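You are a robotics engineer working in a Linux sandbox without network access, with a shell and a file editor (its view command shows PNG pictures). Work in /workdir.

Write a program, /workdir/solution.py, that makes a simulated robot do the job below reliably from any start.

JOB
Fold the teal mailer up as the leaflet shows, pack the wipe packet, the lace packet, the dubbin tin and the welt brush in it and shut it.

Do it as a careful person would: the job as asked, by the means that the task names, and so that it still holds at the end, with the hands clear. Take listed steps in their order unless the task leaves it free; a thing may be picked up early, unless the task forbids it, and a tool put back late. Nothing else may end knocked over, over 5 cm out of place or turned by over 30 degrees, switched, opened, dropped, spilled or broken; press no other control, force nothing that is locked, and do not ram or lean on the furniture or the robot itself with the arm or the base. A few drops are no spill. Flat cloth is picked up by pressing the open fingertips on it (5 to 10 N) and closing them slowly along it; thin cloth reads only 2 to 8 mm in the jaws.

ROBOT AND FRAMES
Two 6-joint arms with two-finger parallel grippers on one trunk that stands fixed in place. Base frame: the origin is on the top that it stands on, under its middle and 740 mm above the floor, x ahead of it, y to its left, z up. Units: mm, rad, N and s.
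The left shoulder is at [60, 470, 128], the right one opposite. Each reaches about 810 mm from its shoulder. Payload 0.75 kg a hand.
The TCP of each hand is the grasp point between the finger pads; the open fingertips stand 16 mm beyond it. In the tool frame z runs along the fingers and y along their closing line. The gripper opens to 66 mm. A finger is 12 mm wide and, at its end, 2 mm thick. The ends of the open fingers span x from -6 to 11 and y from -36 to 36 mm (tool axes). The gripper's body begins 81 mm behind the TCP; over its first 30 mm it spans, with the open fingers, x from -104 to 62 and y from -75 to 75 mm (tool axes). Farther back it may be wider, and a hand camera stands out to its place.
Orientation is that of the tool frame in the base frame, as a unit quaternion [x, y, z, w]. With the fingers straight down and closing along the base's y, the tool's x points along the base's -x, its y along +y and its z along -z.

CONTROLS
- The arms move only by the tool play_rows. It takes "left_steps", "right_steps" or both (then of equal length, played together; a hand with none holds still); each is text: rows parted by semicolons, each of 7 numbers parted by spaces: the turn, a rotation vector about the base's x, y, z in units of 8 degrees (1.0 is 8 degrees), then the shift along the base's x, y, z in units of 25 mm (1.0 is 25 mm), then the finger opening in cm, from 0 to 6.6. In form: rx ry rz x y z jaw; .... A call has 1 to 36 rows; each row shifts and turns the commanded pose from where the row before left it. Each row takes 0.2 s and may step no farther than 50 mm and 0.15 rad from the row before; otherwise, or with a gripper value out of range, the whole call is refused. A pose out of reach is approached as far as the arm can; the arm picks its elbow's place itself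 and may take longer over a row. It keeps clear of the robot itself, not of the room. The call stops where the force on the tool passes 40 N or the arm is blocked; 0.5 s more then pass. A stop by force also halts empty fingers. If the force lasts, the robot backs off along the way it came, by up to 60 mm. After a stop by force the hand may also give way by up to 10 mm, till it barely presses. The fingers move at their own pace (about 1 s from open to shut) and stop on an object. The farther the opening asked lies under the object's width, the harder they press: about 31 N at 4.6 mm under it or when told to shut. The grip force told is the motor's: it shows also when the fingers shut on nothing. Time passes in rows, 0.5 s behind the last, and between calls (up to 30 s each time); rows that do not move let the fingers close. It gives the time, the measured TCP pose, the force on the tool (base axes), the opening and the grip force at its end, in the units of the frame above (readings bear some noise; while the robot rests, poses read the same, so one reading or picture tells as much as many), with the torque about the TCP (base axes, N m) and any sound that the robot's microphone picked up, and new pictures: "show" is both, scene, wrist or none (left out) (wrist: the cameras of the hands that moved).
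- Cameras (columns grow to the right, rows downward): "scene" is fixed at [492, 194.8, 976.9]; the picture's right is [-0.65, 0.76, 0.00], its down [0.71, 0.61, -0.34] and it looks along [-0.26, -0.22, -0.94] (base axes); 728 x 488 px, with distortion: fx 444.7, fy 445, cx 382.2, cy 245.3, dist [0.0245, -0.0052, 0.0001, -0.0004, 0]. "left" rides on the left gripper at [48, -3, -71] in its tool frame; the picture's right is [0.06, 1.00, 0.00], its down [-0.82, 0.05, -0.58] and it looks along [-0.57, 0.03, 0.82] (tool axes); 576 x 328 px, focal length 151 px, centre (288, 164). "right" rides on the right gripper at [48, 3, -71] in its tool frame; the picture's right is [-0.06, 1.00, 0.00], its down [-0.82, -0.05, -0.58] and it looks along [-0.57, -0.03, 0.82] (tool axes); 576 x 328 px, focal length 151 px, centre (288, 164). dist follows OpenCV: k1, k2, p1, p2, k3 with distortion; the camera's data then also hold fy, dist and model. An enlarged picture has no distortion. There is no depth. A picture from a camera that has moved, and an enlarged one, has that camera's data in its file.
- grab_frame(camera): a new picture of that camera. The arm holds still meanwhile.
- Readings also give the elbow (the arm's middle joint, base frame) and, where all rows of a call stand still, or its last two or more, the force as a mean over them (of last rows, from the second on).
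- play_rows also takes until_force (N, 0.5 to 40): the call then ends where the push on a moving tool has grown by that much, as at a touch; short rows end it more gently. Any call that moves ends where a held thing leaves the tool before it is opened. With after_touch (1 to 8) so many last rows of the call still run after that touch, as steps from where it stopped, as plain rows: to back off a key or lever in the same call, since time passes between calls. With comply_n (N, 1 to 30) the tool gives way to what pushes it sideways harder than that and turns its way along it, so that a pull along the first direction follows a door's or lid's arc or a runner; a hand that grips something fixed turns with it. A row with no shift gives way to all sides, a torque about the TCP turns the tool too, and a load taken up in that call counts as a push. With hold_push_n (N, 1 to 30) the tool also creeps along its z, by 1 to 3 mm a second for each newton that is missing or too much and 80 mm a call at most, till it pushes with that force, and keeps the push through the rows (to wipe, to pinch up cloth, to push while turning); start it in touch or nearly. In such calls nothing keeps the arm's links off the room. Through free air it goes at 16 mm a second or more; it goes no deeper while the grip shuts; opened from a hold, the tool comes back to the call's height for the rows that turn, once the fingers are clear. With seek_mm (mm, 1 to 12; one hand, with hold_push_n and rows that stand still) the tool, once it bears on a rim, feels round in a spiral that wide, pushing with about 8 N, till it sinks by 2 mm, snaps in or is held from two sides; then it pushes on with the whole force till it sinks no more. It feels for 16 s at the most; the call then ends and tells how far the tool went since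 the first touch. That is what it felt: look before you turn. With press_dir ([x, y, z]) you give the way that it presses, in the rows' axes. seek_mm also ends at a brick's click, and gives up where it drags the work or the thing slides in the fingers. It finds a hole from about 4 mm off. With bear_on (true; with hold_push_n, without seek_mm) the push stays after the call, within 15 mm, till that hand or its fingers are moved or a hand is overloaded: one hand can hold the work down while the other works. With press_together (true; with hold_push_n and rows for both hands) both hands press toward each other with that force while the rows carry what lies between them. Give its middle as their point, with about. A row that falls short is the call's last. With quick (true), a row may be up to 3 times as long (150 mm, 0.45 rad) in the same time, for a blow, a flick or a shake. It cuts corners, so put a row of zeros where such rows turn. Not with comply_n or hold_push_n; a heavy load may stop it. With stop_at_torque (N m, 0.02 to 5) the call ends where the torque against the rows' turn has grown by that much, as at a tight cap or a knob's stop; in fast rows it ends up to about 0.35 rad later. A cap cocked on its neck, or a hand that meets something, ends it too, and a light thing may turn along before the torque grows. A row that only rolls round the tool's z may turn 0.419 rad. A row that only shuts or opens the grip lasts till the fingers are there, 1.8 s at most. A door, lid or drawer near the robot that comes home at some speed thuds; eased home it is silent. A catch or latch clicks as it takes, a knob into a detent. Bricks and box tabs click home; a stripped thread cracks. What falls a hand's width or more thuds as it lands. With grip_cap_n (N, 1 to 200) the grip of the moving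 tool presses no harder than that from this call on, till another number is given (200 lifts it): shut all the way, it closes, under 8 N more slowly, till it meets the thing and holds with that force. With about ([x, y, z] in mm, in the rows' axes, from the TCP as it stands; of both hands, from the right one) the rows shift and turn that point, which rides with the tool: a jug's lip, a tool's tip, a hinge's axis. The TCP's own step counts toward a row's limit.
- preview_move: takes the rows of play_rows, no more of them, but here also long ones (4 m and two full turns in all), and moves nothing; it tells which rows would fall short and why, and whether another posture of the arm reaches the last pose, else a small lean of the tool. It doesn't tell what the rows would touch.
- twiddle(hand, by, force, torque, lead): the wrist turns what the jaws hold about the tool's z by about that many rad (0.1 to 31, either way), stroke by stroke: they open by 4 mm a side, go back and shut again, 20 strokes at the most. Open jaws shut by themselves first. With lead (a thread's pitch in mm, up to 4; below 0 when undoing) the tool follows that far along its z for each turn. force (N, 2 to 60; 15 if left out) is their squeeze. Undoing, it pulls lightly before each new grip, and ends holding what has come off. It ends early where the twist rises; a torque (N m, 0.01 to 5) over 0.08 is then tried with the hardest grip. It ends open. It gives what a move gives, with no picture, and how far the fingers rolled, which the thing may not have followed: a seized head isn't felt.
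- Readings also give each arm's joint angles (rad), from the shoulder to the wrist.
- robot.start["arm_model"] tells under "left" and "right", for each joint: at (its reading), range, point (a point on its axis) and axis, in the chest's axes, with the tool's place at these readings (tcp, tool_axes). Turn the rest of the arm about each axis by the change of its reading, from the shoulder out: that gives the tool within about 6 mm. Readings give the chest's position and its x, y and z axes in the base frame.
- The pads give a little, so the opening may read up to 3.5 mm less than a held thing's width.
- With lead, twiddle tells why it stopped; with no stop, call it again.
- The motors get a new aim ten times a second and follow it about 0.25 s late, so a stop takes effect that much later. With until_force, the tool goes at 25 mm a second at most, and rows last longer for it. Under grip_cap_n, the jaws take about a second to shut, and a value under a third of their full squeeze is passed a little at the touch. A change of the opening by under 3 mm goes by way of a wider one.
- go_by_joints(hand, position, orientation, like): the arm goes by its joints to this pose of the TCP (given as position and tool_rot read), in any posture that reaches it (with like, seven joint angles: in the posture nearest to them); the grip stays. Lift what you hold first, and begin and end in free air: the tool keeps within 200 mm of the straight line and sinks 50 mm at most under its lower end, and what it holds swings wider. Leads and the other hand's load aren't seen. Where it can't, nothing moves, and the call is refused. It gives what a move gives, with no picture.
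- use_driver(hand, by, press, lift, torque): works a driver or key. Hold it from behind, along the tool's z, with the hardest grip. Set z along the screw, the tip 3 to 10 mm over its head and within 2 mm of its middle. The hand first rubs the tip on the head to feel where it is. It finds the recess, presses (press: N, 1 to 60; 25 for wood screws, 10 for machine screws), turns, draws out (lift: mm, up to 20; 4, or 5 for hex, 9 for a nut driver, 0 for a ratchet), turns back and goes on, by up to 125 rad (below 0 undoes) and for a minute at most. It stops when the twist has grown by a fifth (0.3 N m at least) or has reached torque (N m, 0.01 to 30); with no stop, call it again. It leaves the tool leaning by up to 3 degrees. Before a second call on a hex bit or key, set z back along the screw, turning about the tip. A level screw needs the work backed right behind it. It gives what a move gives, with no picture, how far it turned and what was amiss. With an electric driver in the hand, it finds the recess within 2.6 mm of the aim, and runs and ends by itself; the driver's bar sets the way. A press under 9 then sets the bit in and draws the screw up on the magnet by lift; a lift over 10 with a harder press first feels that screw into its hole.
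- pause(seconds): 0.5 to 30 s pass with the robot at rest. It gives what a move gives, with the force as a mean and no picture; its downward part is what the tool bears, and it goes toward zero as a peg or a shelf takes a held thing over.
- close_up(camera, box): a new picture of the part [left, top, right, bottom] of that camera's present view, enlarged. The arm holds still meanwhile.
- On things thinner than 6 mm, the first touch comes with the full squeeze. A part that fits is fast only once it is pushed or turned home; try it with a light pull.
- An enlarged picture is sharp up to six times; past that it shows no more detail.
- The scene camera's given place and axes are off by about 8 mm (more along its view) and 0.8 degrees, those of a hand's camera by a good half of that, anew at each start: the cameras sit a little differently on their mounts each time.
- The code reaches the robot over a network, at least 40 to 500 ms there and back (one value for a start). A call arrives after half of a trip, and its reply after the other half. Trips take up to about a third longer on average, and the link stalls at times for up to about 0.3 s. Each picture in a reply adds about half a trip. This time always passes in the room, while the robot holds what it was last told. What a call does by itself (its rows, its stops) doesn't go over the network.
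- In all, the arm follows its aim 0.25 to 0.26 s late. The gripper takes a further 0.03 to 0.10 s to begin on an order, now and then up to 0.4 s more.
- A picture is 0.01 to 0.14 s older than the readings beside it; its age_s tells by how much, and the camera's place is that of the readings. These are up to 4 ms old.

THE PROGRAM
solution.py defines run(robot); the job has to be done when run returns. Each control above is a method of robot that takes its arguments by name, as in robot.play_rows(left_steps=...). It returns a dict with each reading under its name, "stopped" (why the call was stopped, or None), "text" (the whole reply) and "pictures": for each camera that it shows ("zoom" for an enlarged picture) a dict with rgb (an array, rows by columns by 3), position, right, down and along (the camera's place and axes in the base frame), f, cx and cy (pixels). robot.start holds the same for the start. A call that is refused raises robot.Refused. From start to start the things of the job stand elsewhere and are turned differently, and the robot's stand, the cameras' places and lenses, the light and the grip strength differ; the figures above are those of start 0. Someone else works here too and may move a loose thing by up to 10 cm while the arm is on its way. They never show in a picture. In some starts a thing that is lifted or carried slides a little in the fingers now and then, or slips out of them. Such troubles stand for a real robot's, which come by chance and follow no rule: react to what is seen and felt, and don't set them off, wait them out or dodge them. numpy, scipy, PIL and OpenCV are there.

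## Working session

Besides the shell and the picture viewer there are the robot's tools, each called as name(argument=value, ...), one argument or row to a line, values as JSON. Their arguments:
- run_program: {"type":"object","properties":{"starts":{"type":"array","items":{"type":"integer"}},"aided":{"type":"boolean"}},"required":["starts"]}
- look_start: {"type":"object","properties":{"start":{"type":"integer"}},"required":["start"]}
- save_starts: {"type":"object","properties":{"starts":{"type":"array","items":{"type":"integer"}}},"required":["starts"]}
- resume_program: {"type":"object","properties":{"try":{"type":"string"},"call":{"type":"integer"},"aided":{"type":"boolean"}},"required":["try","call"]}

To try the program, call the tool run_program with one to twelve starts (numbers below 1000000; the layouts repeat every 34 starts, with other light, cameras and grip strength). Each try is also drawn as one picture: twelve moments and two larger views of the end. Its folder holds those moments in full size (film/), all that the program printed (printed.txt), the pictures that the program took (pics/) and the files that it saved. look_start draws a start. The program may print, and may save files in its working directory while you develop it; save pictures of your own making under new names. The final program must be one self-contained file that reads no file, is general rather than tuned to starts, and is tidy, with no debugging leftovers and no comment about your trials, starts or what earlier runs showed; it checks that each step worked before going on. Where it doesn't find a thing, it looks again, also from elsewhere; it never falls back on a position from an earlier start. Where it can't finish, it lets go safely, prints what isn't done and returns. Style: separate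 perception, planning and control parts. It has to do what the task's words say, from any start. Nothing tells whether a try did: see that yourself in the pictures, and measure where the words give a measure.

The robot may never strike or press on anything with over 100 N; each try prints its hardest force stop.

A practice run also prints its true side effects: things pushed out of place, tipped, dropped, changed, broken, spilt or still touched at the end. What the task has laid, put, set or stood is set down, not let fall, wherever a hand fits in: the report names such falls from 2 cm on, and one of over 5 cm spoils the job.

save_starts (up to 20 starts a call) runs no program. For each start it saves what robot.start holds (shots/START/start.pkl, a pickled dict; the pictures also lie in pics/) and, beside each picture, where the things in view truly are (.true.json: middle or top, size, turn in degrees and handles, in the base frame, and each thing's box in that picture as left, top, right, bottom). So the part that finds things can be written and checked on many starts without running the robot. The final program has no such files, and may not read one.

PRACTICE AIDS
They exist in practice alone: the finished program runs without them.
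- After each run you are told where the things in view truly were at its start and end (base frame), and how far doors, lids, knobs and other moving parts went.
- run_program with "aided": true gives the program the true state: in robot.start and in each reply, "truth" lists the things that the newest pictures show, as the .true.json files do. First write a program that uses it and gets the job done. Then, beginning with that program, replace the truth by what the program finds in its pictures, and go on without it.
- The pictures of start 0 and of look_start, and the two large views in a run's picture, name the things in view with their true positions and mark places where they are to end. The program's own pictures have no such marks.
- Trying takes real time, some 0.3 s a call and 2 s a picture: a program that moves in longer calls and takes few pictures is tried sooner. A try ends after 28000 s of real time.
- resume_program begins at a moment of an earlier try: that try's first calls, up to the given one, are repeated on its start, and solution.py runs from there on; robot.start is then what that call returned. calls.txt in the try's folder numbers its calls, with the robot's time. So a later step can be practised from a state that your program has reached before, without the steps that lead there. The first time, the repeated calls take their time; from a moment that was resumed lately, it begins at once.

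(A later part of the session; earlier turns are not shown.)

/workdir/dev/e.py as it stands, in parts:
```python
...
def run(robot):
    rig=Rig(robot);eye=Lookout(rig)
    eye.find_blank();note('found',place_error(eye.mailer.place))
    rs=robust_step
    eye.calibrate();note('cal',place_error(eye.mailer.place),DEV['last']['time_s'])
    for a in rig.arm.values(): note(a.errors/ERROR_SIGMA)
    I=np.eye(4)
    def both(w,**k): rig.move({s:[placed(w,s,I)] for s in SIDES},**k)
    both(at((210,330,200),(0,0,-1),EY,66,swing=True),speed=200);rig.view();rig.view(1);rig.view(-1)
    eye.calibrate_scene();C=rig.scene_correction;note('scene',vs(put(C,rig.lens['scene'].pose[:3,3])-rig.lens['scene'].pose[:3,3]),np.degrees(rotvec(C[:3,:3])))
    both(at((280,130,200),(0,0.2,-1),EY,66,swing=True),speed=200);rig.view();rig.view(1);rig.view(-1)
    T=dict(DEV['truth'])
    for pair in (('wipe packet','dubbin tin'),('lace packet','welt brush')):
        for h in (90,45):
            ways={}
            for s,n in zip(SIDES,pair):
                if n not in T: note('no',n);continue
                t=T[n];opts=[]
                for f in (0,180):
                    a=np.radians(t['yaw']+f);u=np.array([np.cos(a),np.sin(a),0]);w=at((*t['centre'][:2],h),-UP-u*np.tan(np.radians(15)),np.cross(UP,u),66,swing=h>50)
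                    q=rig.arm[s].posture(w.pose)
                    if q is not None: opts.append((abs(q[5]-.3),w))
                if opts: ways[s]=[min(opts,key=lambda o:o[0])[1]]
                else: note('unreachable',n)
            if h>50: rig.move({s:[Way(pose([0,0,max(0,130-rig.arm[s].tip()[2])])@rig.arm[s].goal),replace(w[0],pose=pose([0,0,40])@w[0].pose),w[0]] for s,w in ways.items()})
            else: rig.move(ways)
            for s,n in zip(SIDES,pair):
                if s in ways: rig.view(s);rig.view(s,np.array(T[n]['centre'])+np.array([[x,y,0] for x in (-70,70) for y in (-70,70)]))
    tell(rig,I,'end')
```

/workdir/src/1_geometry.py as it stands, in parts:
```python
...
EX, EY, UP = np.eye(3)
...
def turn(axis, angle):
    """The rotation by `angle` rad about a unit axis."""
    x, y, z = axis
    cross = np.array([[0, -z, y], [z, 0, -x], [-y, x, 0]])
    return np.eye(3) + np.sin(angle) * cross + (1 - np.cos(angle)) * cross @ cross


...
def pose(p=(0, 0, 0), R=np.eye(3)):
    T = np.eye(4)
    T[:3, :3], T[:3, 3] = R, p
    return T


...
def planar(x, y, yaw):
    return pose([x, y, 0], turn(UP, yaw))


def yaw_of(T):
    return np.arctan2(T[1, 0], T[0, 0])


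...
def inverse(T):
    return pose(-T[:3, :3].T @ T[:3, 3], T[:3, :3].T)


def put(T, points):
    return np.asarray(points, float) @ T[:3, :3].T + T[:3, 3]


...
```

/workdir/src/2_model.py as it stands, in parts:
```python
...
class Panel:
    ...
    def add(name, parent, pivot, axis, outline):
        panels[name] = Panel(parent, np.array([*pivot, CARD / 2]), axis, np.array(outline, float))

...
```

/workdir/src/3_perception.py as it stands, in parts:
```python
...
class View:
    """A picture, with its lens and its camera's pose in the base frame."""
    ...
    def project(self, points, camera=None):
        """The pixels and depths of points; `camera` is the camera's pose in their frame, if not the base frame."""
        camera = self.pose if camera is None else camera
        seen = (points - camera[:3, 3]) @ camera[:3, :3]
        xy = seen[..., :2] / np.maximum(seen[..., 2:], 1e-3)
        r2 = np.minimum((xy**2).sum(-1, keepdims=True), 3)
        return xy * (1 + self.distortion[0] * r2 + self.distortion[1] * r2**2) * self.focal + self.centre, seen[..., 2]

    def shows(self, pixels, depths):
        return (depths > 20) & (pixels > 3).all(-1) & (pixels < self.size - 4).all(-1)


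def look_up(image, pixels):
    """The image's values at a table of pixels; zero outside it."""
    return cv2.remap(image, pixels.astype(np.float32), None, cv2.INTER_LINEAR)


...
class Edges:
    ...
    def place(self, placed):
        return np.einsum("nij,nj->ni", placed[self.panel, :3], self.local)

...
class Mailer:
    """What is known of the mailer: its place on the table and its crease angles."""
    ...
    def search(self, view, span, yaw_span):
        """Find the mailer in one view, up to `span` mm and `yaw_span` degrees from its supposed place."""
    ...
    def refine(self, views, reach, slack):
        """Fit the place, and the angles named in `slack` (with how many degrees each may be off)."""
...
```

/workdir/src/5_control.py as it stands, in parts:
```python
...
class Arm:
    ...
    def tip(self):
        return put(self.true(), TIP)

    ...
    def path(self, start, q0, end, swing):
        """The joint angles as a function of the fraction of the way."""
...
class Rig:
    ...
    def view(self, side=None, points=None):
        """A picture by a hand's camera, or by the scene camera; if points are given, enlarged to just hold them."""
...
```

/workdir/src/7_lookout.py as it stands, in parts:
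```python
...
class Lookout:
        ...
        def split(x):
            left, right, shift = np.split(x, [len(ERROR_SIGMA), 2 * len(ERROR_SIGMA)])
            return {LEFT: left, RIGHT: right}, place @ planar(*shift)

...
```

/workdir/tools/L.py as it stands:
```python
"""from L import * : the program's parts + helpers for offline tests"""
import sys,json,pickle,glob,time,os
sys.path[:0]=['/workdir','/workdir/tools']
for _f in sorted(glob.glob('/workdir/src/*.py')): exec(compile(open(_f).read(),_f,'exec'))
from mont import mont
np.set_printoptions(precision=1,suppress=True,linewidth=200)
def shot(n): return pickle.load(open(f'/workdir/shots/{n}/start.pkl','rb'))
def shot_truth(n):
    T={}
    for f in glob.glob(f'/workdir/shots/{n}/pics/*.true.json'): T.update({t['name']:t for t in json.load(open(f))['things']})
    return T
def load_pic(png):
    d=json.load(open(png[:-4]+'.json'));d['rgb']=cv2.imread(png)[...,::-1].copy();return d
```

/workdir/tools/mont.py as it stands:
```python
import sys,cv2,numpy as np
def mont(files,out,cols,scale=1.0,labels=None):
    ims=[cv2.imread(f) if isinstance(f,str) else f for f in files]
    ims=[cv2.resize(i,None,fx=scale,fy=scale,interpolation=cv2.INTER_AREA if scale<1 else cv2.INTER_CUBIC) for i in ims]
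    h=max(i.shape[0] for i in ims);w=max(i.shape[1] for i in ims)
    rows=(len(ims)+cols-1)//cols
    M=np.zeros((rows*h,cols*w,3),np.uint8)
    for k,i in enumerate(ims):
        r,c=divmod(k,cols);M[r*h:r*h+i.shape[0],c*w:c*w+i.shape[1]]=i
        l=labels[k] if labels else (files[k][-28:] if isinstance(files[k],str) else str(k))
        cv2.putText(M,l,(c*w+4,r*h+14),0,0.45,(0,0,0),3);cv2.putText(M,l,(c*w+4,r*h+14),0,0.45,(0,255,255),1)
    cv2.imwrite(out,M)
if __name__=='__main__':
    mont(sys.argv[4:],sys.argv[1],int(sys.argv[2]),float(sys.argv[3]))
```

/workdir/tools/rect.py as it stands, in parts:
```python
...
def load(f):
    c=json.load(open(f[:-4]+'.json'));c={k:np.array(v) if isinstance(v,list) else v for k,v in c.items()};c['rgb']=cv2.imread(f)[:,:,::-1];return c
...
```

```bash
cd /workdir; cat > src/4_things.py <<'E'
# ======================================================================================
# Perception: the things to be packed
# ======================================================================================

# Colours as log(red / green), log(blue / green) and log(green), each less the table's: (mean, tolerance).
TABLE = (0, 0, -0.1), (0.1, 0.1, 0.5)
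PALE = (-0.23, 0.18, 0.7), (0.1, 0.1, 0.42)
YELLOW = (-0.08, -0.75, 0.45), (0.18, 0.45, 0.45)
RED = (0.8, 0.08, -0.8), (0.55, 0.25, 0.8)
LIGHT_WOOD = (-0.04, -0.07, 0.42), (0.08, 0.08, 0.24)
TEAL_INK = (-0.85, 0.24, 0.1), (0.45, 0.2, 0.8)


@dataclass
class Thing:
    """A thing's make, and the frame under its middle, with X along its length."""

    name: str
    size: tuple
    colour: tuple
    trim: tuple = None  # the colour of its stripe or rim
    round: bool = False
    place: np.ndarray = None

    def outline(self, margin=0.0):
        corners = np.array([[1, 1, 0], [-1, 1, 0], [-1, -1, 0], [1, -1, 0]])
        return put(self.place, corners * (np.array(self.size) / 2 + margin))

    def zones(self, yaw, step):
        """Its top's plain part, its trim and the ring around it, as masks of `step` mm a cell."""
        half = np.array(self.size[:2]) / 2
        cells = np.arange(-(np.hypot(*half) // step) - 4, np.hypot(*half) // step + 4.5) * step
        uv = np.stack(np.meshgrid(cells, cells), -1) @ turn(UP, yaw)[:2, :2]
        out = np.linalg.norm(uv, axis=-1) - half[0] if self.round else (np.abs(uv) - half).max(-1)
        top = np.clip(0.5 - out / step, 0, 1)
        trim = top * np.clip(0.5 + (out + 5 if self.round else uv[..., 1] - 0.6 * half[1]) / step, 0, 1) * bool(self.trim)
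        return top - trim, trim, np.clip(0.5 - (out - 3 * step - 2) / step, 0, 1) - top


def things_to_pack():
    return [
        Thing("wipe packet", (70, 48, 17), PALE, TEAL_INK),
        Thing("lace packet", (75, 40, 17), YELLOW, TEAL_INK),
        Thing("dubbin tin", (55, 55, 18), PALE, RED, round=True),
        Thing("welt brush", (80, 26, 20), LIGHT_WOOD),
    ]


def log_colours(rgb):
    red, green, blue = np.moveaxis(np.log(rgb + 8), -1, 0)
    return np.stack([red - green, blue - green, green], -1)


def likeness(colours, colour):
    mean, tolerance = colour
    return np.exp(-((((colours - mean) / tolerance) ** 2).sum(-1) ** 2) / 2).astype(np.float32)


def from_above(view, low, high, height, step):
    """The level plane at a height as the view shows it, in colours less the table's; also the cells' places."""
    cells = np.stack(np.meshgrid(*(np.arange(a, b, step) for a, b in zip(low, high)), [height]), -1)[:, :, 0]
    pixels, depths = view.project(cells)
    blur = max(0.3 * step * view.f / max(np.median(depths), 100), 0.3)
    colours = log_colours(look_up(cv2.GaussianBlur(view.image, (0, 0), blur), pixels))
    colours[~view.shows(pixels, depths)] = 9
    everywhere = log_colours(view.image[::4, ::4]).reshape(-1, 3)
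    wood = everywhere[(everywhere[:, 0] > 0.15) & (everywhere[:, 1] < -0.1)]
    if len(wood):
        colours -= np.median(wood, axis=0)
    table = likeness(colours, TABLE)
    window = (int(130 / step),) * 2
    colours[..., 2] -= cv2.blur(table * colours[..., 2], window) / (cv2.blur(table, window) + 0.02)
    return colours, cells


def spot(thing, view, low, high, ground=0.0):
    """Where between the corners low and high a view shows the thing lying at a height: how well it does, and the place."""
    yaws = np.arange(0, 1 if thing.round else 360 if thing.trim else 180, 12.0)
    for step, yaw_step in ((3.0, 3), (1.5, 1), (0.75, 0)):
        colours, cells = from_above(view, np.subtract(low, 70), np.add(high, 70), ground + thing.size[2], step)
        plain, trimmed = likeness(colours, thing.colour), likeness(colours, thing.trim or thing.colour)
        backdrop = cv2.blur(likeness(colours, TABLE) + likeness(colours, TEAL_INK), (int(120 / step),) * 2)
        allowed = (backdrop > 0.25) & (cells[..., :2] >= low).all(-1) & (cells[..., :2] <= high).all(-1)
        options = []
        for yaw in yaws:
            body, trim, ring = thing.zones(np.radians(yaw), step)
            area = body.sum() + 2 * trim.sum()
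            score = cv2.filter2D(plain, -1, body / area - 0.6 * ring / ring.sum()) + cv2.filter2D(trimmed, -1, 2 * trim / area)
            best = np.unravel_index(np.where(allowed, score, -1).argmax(), score.shape)
            options.append((score[best] * allowed[best], *cells[best][:2], yaw))
        score, x, y, yaw = max(options)
        low, high = np.array([x, y]) - 2 * step, np.array([x, y]) + 2 * step
        yaws = [0] if thing.round else yaw + yaw_step * np.arange(-3, 4)
    return score, pose([0, 0, ground]) @ planar(x, y, np.radians(yaw))
E
cat >> tools/L.py <<'E'
def run_views(d):
    """views of a dev run, with their recorded poses"""
    D=pickle.load(open(d+'/views.pkl','rb'));files=[f for f in sorted(glob.glob(d+'/pics/*.png'),key=lambda f:int(os.path.basename(f).split('_')[0])) if '/000_' not in f]
    files=files[len(files)-len(D['views']):]
    for r,f in zip(D['views'],files): r['file']=f
    return D
def view_of(r):
    v=View(load_pic(r['file']));v.pose=r['pose'];return v
E
cat > tools/t8.py <<'E'
from L import *
def err(th,P,t):
    dy=(np.degrees(yaw_of(P))-t['yaw']+90)%180-90
    return '(%4.0f %4.0f %3.0f)'%(*(P[:2,3]-t['centre'][:2]),0 if th.round else dy)
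t0=time.time()
for n in range(0,34):
    s=shot(n);T=shot_truth(n);t=T['teal mailer'];v=View(s['pictures']['scene']);P=planar(*t['centre'][:2],np.radians(t['yaw']-90))
    m=Mailer(P);m.search(v,36,0);m.refine([v],8,{});v.pose=P@inverse(m.place)@v.pose
    out=[]
    for th in things_to_pack():
        sc,Q=spot(th,v,(-60,-600),(520,600));out.append('%s %.2f %s'%(th.name[:4],sc,err(th,Q,T[th.name])))
    print(n,*out)
print(time.time()-t0)
for d in ('058_start3','058_start30'):
    D=run_views('../runs/'+d)
    for r in D['views'][-16:]:
        v=view_of(r);T=r['truth'];tip=r['tool'][r['side']][0][:3,3]
        th=min(things_to_pack(),key=lambda th:np.linalg.norm(tip[:2]-T[th.name]['centre'][:2]));c=np.array(T[th.name]['centre'][:2])
        sc,Q=spot(th,v,c-110,c+110);print(th.name[:4],'%.2f'%sc,err(th,Q,T[th.name]),end=' | ')
    print()
E
cd tools; python3 t8.py
```

```text
0 wipe 0.83 (   2    2   0) lace 0.73 (   1    2   0) dubb 0.32 ( -78  691   0) welt 0.89 (   1    1  -1)
1 wipe 0.80 (  -1    3  -1) lace 0.71 (   0    2  -0) dubb 0.54 (   2   -2   0) welt 0.91 (  -1   -2   0)
2 wipe 0.73 (   0   -2   0) lace 0.61 (  -1   -0   1) dubb 0.52 (  -1   -3   0) welt 0.90 (   0   -1   0)
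3 wipe 0.81 (   6  -10  -1) lace 0.75 (   5   -7  -1) dubb 0.58 (  -3    4   0) welt 0.15 (  40   -8  37)
4 wipe 0.80 (  -0   -2  -0) lace 0.72 (  -1   -2   1) dubb 0.31 (-200  578   0) welt 0.72 (   4    1   0)
5 wipe 0.59 ( 406 -318 -82) lace 0.43 (  -1    0   0) dubb 0.43 (  -0    5   0) welt 0.90 (   3    1   0)
6 wipe 0.55 ( 346 -206  84) lace 0.71 (  -2    4   0) dubb 0.54 (   0    3   0) welt 0.89 (   2   -2   0)
7 wipe 0.86 (  -1   -1   1) lace 0.72 (  -2   -3   1) dubb 0.31 ( -56  540   0) welt 0.29 (  10  -21  35)
8 wipe 0.84 (  -2   -6   0) lace 0.71 (  -4   -7  -0) dubb 0.31 (-193  818   0) welt 0.84 (  -0    3   1)
9 wipe 0.62 (   2    6  -3) lace 0.64 (   2    2  -3) dubb 0.37 (-200  623   0) welt 0.90 (  -2   -0   0)
10 wipe 0.88 (   4   -3   0) lace 0.74 (   2   -4  -0) dubb 0.53 (  -2    6   0) welt 0.52 (  -1    6   0)
11 wipe 0.85 (  -0   -2   1) lace 0.63 (  -2    0   0) dubb 0.31 (-110  601   0) welt 0.89 (   3    1   0)
12 wipe 0.75 (  -0   -2   0) lace 0.77 (   0   -1   0) dubb 0.30 (-151  654   0) welt 0.76 (   0    0   0)
13 wipe 0.86 (  -2    0  -1) lace 0.55 (   0    1   1) dubb 0.32 (-190  617   0) welt 0.89 (   2    0   0)
14 wipe 0.86 (  -3    2   1) lace 0.76 (  -4    4   1) dubb 0.39 (   0   -0   0) welt 0.92 (   1   -2   0)
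15 wipe 0.83 (   0    2   1) lace 0.64 (  -1    0   0) dubb 0.58 (   0    0   0) welt 0.88 (   1    1  -1)
16 wipe 0.80 (   5   -4   0) lace 0.65 (   4   -7   2) dubb 0.68 (  -1    1   0) welt 0.89 (  -0    2   0)
17 wipe 0.76 (   1   -1   0) lace 0.33 (-370 -306 -86) dubb 0.30 (-129  455   0) welt 0.75 (   0    5   1)
18 wipe 0.71 (  -1   -3   2) lace 0.74 (   1   -6   1) dubb 0.53 (  10    4   0) welt 0.85 (   7    7   1)
19 wipe 0.49 ( 291 -732  60) lace 0.75 (  -2    2   1) dubb 0.19 ( 144   -8   0) welt 0.92 (  -1   -7   0)
20 wipe 0.84 (   0   10   1) lace 0.68 (   1   11   2) dubb 0.62 (   1   -0   0) welt 0.67 (   6    0   0)
21 wipe 0.60 (  -4   -2   0) lace 0.70 (   0   -3   1) dubb 0.27 (  22  640   0) welt 0.89 (   3    0   1)
22 wipe 0.54 (  -4    7   2) lace 0.71 (  -1    2   0) dubb 0.37 (   0    2   0) welt 0.86 (   2   -0   0)
23 wipe 0.82 (   1    0  -1) lace 0.69 (   3    2   0) dubb 0.54 (  -2    3   0) welt 0.76 (  -0    2   0)
24 wipe 0.81 (  -1    4   1) lace 0.70 (  -2   -0   1) dubb 0.58 (   2    0   0) welt 0.01 (-255  760  23)
25 wipe 0.82 (   1    4   0) lace 0.36 (   2    4  -1) dubb 0.58 (   1    3   0) welt 0.01 (-329  680 -85)
26 wipe 0.58 ( 180 -363  14) lace 0.68 (   0   -2   1) dubb 0.21 ( 150  -82   0) welt 0.92 (   4    0   1)
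27 wipe 0.86 (   3   -1   0) lace 0.33 (-302 -483  -6) dubb 0.54 (   0    6   0) welt 0.41 (  25    2   1)
28 wipe 0.80 (  -1   -4  -0) lace 0.59 (  -2   -3   1) dubb 0.31 ( -82  571   0) welt 0.84 (   2    1   1)
29 wipe 0.79 (  -2    0   0) lace 0.40 (   4    4   0) dubb 0.61 (  -2  -10   0) welt 0.69 (   1  -16  -1)
30 wipe 0.64 (   1   -3   1) lace 0.59 (   8   -6   0) dubb 0.53 (   8    7   0) welt 0.82 (   4    6   1)
31 wipe 0.86 (  -0   -1   0) lace 0.68 (  -2    1  -0) dubb 0.32 ( -49  668   0) welt 0.89 (   2   -1   0)
32 wipe 0.79 (  -3   10   0) lace 0.73 (   4    8  -1) dubb 0.32 (-257  533   0) welt 0.92 (  -2   -1   0)
33 wipe 0.54 (   1    4   2) lace 0.75 (  -2    2   1) dubb 0.70 (   2    0   0) welt 0.92 (   1   -2   0)
124.53481698036194
wipe 0.83 (   2   -4  -0) | wipe 0.89 (   2   -4  -0) | dubb 0.70 (  -0   -2   0) | dubb 0.77 (  -0   -1   0) | wipe 0.85 (   2   -4  -0) | wipe 0.87 (   2   -4  -0) | dubb 0.74 (  -0   -2   0) | dubb 0.74 (  -0   -1   0) | lace 0.82 (   1   -4   0) | lace 0.86 (   2   -4   0) | welt 0.82 (   1   -2   1) | welt 0.85 (   1   -3   1) | lace 0.80 (   1   -4   0) | lace 0.83 (   1   -4   0) | welt 0.68 (   0   -2   1) | welt 0.74 (   0   -2   1) | 
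wipe 0.84 (  -4    0   1) | wipe 0.83 (  -4    0   1) | dubb 0.71 (  -6    2   0) | dubb 0.78 (  -6    2   0) | wipe 0.88 (  -4    1   1) | wipe 0.87 (  -4    1   1) | dubb 0.77 (  -6    2   0) | dubb 0.78 (  -6    2   0) | lace 0.82 (  -6    1   0) | lace 0.85 (  -5    0   0) | welt 0.82 (  -3    3   0) | welt 0.85 (  -3    3   0) | lace 0.82 (  -5    1   0) | lace 0.83 (  -5    1   0) | welt 0.77 (  -3    3   0) | welt 0.80 (  -4    3   0) | 
```

```bash
cd /workdir
for r in 036 040 041 043 045 047; do echo "=== $r"; sed -n '/^def run(robot)/,$p' runs/${r}_start23/solution.py | cut -c1-230; done; cut -c1-200 runs/041_start23/log.txt
```

```text
=== 036
def run(robot):
    rig,M,SC=restore('/workdir/runs/033_start23/c.pkl',robot);J=Job(rig,M)
    def loc(): ANG.update(TOLD);J.M=locate(rig,J.M,SC)
    tell(rig,J.M,'start',[]);loc()
    J.carry(-1,planar([338,0,0]));tell(rig,J.M,'carried');J.away(-1,X=-60,Y=230);loc()
    J.pin(1,-14,42,(-.05,-.05),(-1,1,0),force=16,jaw=40);tell(rig,J.M,'pin');loc()
    J.back_wall(-1);need('back',70)
    loc();save('d',rig,J.M,SC)
    J.straddle(1,X=5)
    J.go(1,J.up(1,80));tell(rig,J.M,'end')
=== 040
def run(robot):
    rig,M,SC=restore('/workdir/runs/008_start23/cal.pkl',robot);J=Job(rig,M)
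    def loc(): ANG.update(TOLD);J.M=locate(rig,J.M,SC)
    J.away([1,-1],Y=230)
    MUTE.append(1)
    for k in (1,-1): loc();J.nip(k,(-86,95),(0,1),54.4,50);J.away(k,Y=230)
    for k in (1,-1): loc();J.pin(-k,-25,25,force=16);J.back_ear(k);J.away([1,-1],Y=230)
    loc();J.nip_front();J.away([1,-1],Y=230);tell(rig);need('front',12)
    loc();J.front();J.away([1,-1],Y=230);tell(rig);need('front',75)
    for k in (1,-1): loc();J.hold_front(-k);J.front_ear(k);J.let_go(-k);J.away([1,-1],Y=230);tell(rig)
    MUTE.clear();print(TOLD)
    loc();save('b',rig,J.M,SC)
    for k in (1,-1): J.side(k);J.away([1,-1],Y=250,h=160);loc();need('top'+' +-'[k],30)
    save('c',rig,J.M,SC)
    J.carry(-1,planar([338,0,-.05]));J.away(-1,X=-60,Y=230,h=160);loc()
    J.pin(1,-14,42,(-.05,-.05),(-1,1,0),force=16,jaw=40);loc()
    J.back_wall(-1);need('back',50)
    for _ in range(2):
        loc();a=true_angles(rig.last).get('back',80)
        if abs(a-88)>1: J.back_more(-1,87-a);tell(rig,J.M,'more',['right'])
    loc();save('d',rig,J.M,SC)
    J.straddle(1,X=5)
    J.go(1,J.up(1,80));tell(rig,J.M,'end')
=== 041
def run(robot):
    rig,M,SC=restore('/workdir/runs/040_start23/b.pkl',robot);J=Job(rig,M)
    def loc(): ANG.update(TOLD);J.M=locate(rig,J.M,SC)
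    MUTE.append(1);tell(rig);loc()
    J.side(1);J.away([1,-1],Y=250,h=160);loc();need('top+',30)
    J.carry(-1,planar([336,0,-.05]));J.away(-1,X=-60,Y=230,h=160);loc()
    J.pin(1,-14,42,(-.05,-.05),(-1,1,0),force=18,jaw=40);loc()
    J.back_wall(-1);need('back',50);MUTE.clear();print(TOLD)
    for _ in range(2):
        loc();a=true_angles(rig.last).get('back',80)
        if abs(a-88)>1: J.back_more(-1,87-a);tell(rig,J.M,'more',['right'])
    loc();save('d',rig,J.M,SC)
    J.straddle(1,X=5)
    J.go(1,J.up(1,80));tell(rig,J.M,'end');save('e',rig,J.M,SC)
=== 043
def run(robot):
    rig,M,SC=restore('/workdir/runs/041_start23/d.pkl',robot);J=Job(rig,M)
    def loc(): ANG.update(TOLD);J.M=locate(rig,J.M,SC)
    tell(rig)
    J.straddle(1)
    J.go(1,J.up(1,80));tell(rig,J.M,'end');save('e',rig,J.M,SC)
=== 045
def run(robot):
    rig,M,SC=restore('/workdir/runs/043_start23/e.pkl',robot);J=Job(rig,M)
    def loc(): ANG.update(TOLD);J.M=locate(rig,J.M,SC)
    tell(rig)
    J.take_wall(1);J.let_go(-1,24);J.away(-1,X=30,Y=260,h=160);tell(rig,J.M,'free');loc()
    J.M=planar([230,55,0]);J.go(1,J.wall_way(1,0,Z=32),speed=70,settle=True);tell(rig,J.M,'carried');loc()
    J.second_side(-1);loc()
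    J.straddle(-1)
    J.go(-1,J.up(-1,80));J.let_go(1,30);J.away([1,-1],X=30,Y=260,h=160);tell(rig,J.M,'end');loc();save('f',rig,J.M,SC)
=== 047
def run(robot):
    rig,M,SC=restore('/workdir/runs/043_start23/e.pkl',robot);J=Job(rig,M)
    def loc(): ANG.update(TOLD);J.M=locate(rig,J.M,SC)
    tell(rig)
    J.take_wall(1);J.let_go(-1,24);J.away(-1,X=30,Y=260,h=160);tell(rig,J.M,'free');loc()
    J.M=planar([230,55,0]);J.go(1,J.wall_way(1,0,Z=32),speed=70,settle=True);tell(rig,J.M,'carried');loc()
    J.second_side(-1);loc()
    J.straddle(-1)
    J.go(-1,J.up(-1,80));J.let_go(1,30);J.away([1,-1],X=30,Y=260,h=160);tell(rig,J.M,'end');loc();save('f',rig,J.M,SC)
{'inner-': -0.0, 'inner+': 1.3, 'top+': 47.0, 'top-': 0.0, 'outer+': 42.3, 'outer-': 0.1, 'front ear+': 94.2, 'front ear-': 94.3, 'back ear-': 84.7, 'back ear+': 90.0, 'front': 86.0, 'back': 68.6, 'wi
  at (347.6 -1.4) 1.9 259
more #53 r(-17 -99 34) e(2 -1 2) F(-4 -0 7) w2 | (348 0 2) 92 0 back=89 bear-=84
  at (347.5 -1.5) 2.1 162
more #55 r(-17 -100 33) e(2 -1 -0) F(4 6 7) w2 | (348 0 2) 92 0 bear-=83
  at (347.3 -1.5) 2.1 162
SAVED d at call 56 t 398.1
ready g0.1 #61 l(5 126 51) e(0 -0 0) F(1 1 1) w66 | (347 -1 2) 93 0 bear+=88
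up g0.4 #62 l(12 82 66) e(7 5 0) F(-3 7 2) w66 | (351 -6 2) 91 0 bear+=88 bear-=86 inner+=-0 outer+=74 top+=36
30 g0.8 #63 l(6 81 41) e(1 2 -2) F(-3 6 0) w43 | (350 -6 2) 92 0 inner+=-1 outer+=79
72 g10.2 #64 l(7 90 31) e(2 1 6) F(1 -3 7) w24 | (350 -6 2) 92 0 outer+=77 top+=39
90 g18.9 #65 l(7 94 34) e(2 -1 11) F(0 1 14) w17 | (350 -6 2) 92 0 fear+=91 outer+=76 top+=32
shut g17.3 #66 l(7 94 34) e(2 -1 11) F(0 2 13) w16 | (350 -6 2) 92 0 
press g17.3 #68 l(7 95 33) e(2 0 11) F(-2 6 36) w16 | (351 -7 2) 92 0 bear-=85 fear+=89 outer+=75 top+=33
open g1.4 #69 l(10 94 33) e(4 -0 11) F(-2 3 1) w25 | (351 -7 2) 92 0 outer+=71 top+=37
end #70 l(8 96 98) e(3 1 -4) F(1 -1 -3) w25 r(-15 -104 33) e(4 -5 -0) F(1 -0 3) w2 | (351 -7 2) 92 0 inner+=-0 outer+=63 top+=42 wing+=-2
SAVED e at call 70 t 427.6
```

```bash
cd /workdir; sed -n '/    def side(s,k/,/    def straddle/p' runs/041_start23/solution.py | cut -c1-260; cut -c1-170 runs/047_start23/log.txt | head -40; sed -n '/^def run(robot)/,$p' runs/049_start23/solution.py | cut -c1-230;  sed -n '/^def run(robot)/,$p' runs/054_start23/solution.py | cut -c1-230
```

```text
    def side(s,k):
        def W(o,t,i,R,f=0,dip=44,head=12,**kw):
            p,n=face('inner+',{'outer+':o,'top+':t,'inner+':i},0,166.1+R);z,y=slant(head,dip)
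            return s.at(k,p+n*4,z,np.cross(z,y)*ROLL,0,push=-n*f,**kw)
        s.take_front(-k);s.go(-k,s.front_way(-k,42,0,dz=30),speed=60);tell(s.rig,s.M,'lifted',[HAND_AT[-k]])
        s.go(k,[W(35,0,0,110,swing=True),W(7,0,0,71)],settle=True);s.go(k,W(8,0,0,48,speed=40));tell(s.rig,s.M,'under',[HAND_AT[k]])
        s.go(-k,s.front_way(-k,42,0),speed=60);s.leave_front(-k);s.pin(-k,-30,46,(0,-.3),force=17,jaw=40);tell(s.rig,s.M,'pinned')
        for P in ([(15,2,2,48,1.5,41),(28,3,3,47,1.5,35),(42,3,3,44,1.5,29),(56,4,4,38,1.5,25),(70,4,4,28,1.5,22),(82,4,4,26,1.5,22),(90,6,4,26,3,24)],[(91,15,9,26,5,30),(91,30,10,26,5,38),(91,45,10,26,5,46)],[(91,60,10,26,5,54),(91,75,10,26,4.5,62),(91,90,10,
            s.go(k,[W(*p) for p in P],speed=50);tell(s.rig,s.M,'roll',[HAND_AT[k]])
        s.go(k,[W(o,t,i,R,0,d) for o,t,i,R,d in ((88,92,10,28,72),(78,75,10,32,65),(62,60,6,40,55),(52,52,4,55,50),(42,42,2,90,50))],speed=60);tell(s.rig,s.M,'rest',[HAND_AT[k]])
    def straddle(s,k,X=15):
 #0 l(353 96 90) e(-0 2 -1) F(0 -1 -2) w24 r(335 -104 33) e(3 -3 0) F(1 1 4) w2 | (350 -3 2) 92 0 bear+=90 bear-=83 fear+=90 fear-=94 inner+=99 outer+=90 top+=80
free #9 l(9 96 28) e(-1 1 -2) F(2 -2 0) w8 r(29 -260 157) e(-1 -0 -3) F(4 1 1) w66 | (352 2 2) 93 0 back=88 front=86 lid=-1
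  at (351.0 0.0) 3.3 123
carried #15 l(9 96 31) e(-0 1 -1) F(2 -4 -1) w8 r(156 -317 156) e(-1 -2 -4) F(3 2 1) w66 | (233 58 4) 90 0 
  at (232.8 56.6) 0.1 205
lifted #17 l(10 98 32) e(0 0 -0) F(2 -4 -1) w8 | (236 59 13) 90 4 back=87
under #21 r(14 -215 11) e(2 -1 -2) F(-1 -5 2) w0 | (237 61 13) 91 4 
pinned #22 l(7 99 28) e(-3 4 -2) F(-0 1 15) w8 r(12 -213 11) e(-0 1 -1) F(-2 -3 2) w0 | (234 62 2) 91 0 back=86 inner-=4 outer-=8 top-=4
roll #23 r(11 -99 96) e(-1 3 -0) F(-1 -3 1) w0 | (234 62 2) 91 0 bear-=88 inner-=5 outer-=84 top-=6
roll #24 r(10 -74 86) e(-2 2 -1) F(-2 -4 4) w0 | (234 62 2) 91 0 bear-=92 inner-=13 outer-=91 top-=29
roll #25 r(10 -66 65) e(-2 1 0) F(-3 -4 7) w0 | (234 62 2) 91 0 outer-=89 top-=89
rest #26 r(13 -157 136) e(1 -0 -3) F(2 3 -0) w0 | (234 62 2) 91 0 back=84 inner-=2 top-=45
  at (235.6 61.6) 1.0 103
ready g0.0 #32 r(11 -181 52) e(1 -1 -1) F(-2 -2 1) w66 | (234 62 2) 91 0 outer-=49 top+=81
up g0.2 #33 r(8 -83 69) e(-2 1 -2) F(-2 -4 1) w66 | (234 62 2) 91 0 outer-=86 top-=52
flat g0.1 #34 r(9 -78 45) e(-1 -3 -5) F(-1 -4 2) w57 | (234 62 2) 91 0 inner-=13 outer-=91 top-=87
45 g1.3 #35 r(8 -81 31) e(-2 -0 -2) F(-2 -3 2) w39 | (234 62 2) 91 0 bear-=89 fear-=92 inner-=47 outer-=89 top-=90
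72 g0.4 #36 r(8 -88 22) e(-1 -0 -1) F(3 6 1) w26 | (234 62 2) 91 0 fear-=90 inner-=69
88 g5.3 #37 r(9 -89 22) e(-1 2 1) F(2 6 -0) w20 | (234 62 2) 91 0 inner-=76 top-=88
eased g2.0 #38 r(8 -91 23) e(-2 4 3) F(-1 0 2) w22 | (233 62 2) 91 0 
shut g27.4 #39 r(8 -94 23) e(-2 1 3) F(-1 -4 6) w8 | (234 62 2) 91 0 inner-=111 outer-=90 top-=69
open g0.0 #40 r(9 -95 21) e(-1 1 1) F(-1 -1 0) w24 | (234 62 2) 91 0 inner-=109
press g0.1 #47 r(8 -92 66) e(-2 -0 2) F(-0 -1 27) w20 | (234 62 2) 91 0 bear-=90
off g0.0 #48 r(10 -90 79) e(-0 2 -1) F(1 1 -1) w20 | (234 62 2) 91 0 
end #52 l(32 259 160) e(2 -1 -0) F(3 -2 1) w66 r(31 -261 159) e(1 -1 -1) F(3 4 1) w66 | (235 61 2) 91 0 inner+=98 inner-=108
  at (236.1 60.1) 0.6 107
SAVED f at call 53 t 544.6
def run(robot):
    rig,M,SC=restore('/workdir/runs/047_start23/f.pkl',robot);J=Job(rig,M)
    def loc(): ANG.update(TOLD);J.M=locate(rig,J.M,SC)
    tell(rig)
    J.take_wall(-1);J.seat(-1);J.away(-1,X=30,Y=260,h=160)
    J.go(1,[J.wall_way(1,36,100,X=30,swing=True),J.wall_way(1,36,X=30)],settle=True);J.go(1,J.wall_way(1,0,X=30),hold=2,grip_cap_n=200)
    J.M=planar([160,0,0]);J.go(1,J.wall_way(1,0,Z=31,X=30),speed=70,settle=True);J.go(1,J.wall_way(1,0,X=30,push=(0,0,-15),rows=2));tell(rig,J.M,'carried');loc();save('t',rig,J.M,SC)
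    J.tuck(-1,dict(back=TOLD.get('back',85),lid=0))
    J.let_go(1,30);J.away([1,-1],X=30,Y=240,h=160);tell(rig,J.M,'end');loc();save('g',rig,J.M,SC)
    J.wings(dict(back=TOLD.get('back',85)))
    J.go([1,-1],lambda k:J.at(k,(60,240,160),-UP,(0,1,0),66,swing=True));tell(rig,J.M,'end');loc();save('h',rig,J.M,SC)
def run(robot):
    rig,M,SC=restore('/workdir/runs/049_start23/g.pkl',robot);J=Job(rig,M);s=J
    J.M=planar([160.7,1,0.007]);B=[1,-1];A={'back':84}
    s.go(1,[s.wall_way(1,36,110,30,swing=True),s.wall_way(1,36,X=30)],settle=True);s.go(1,s.wall_way(1,0,X=30),hold=4,grip_cap_n=200)
    J.M=planar([175,0,0]);s.go(1,s.wall_way(1,0,X=30),settle=True,speed=60);s.go(1,s.wall_way(1,30,X=30),hold=3);s.go(1,s.wall_way(1,30,110,30));s.away(1,X=60,Y=240,h=160);tell(rig,J.M,'moved')
    if not globals().get('DRY'): J.M=true_M(rig.last)
    save('g',rig,J.M,SC)
    s.wings(A)
    s.away(B,X=20,Y=240,h=160);tell(rig,J.M,'end')
    if not globals().get('DRY'): rig.r.close_up(camera='scene',box=[330,160,560,360]);J.M=true_M(rig.last)
    save('h',rig,J.M,SC)
    if globals().get('DRY'): s.tuck_in(dict(A,lid=42,tuck=56))
```

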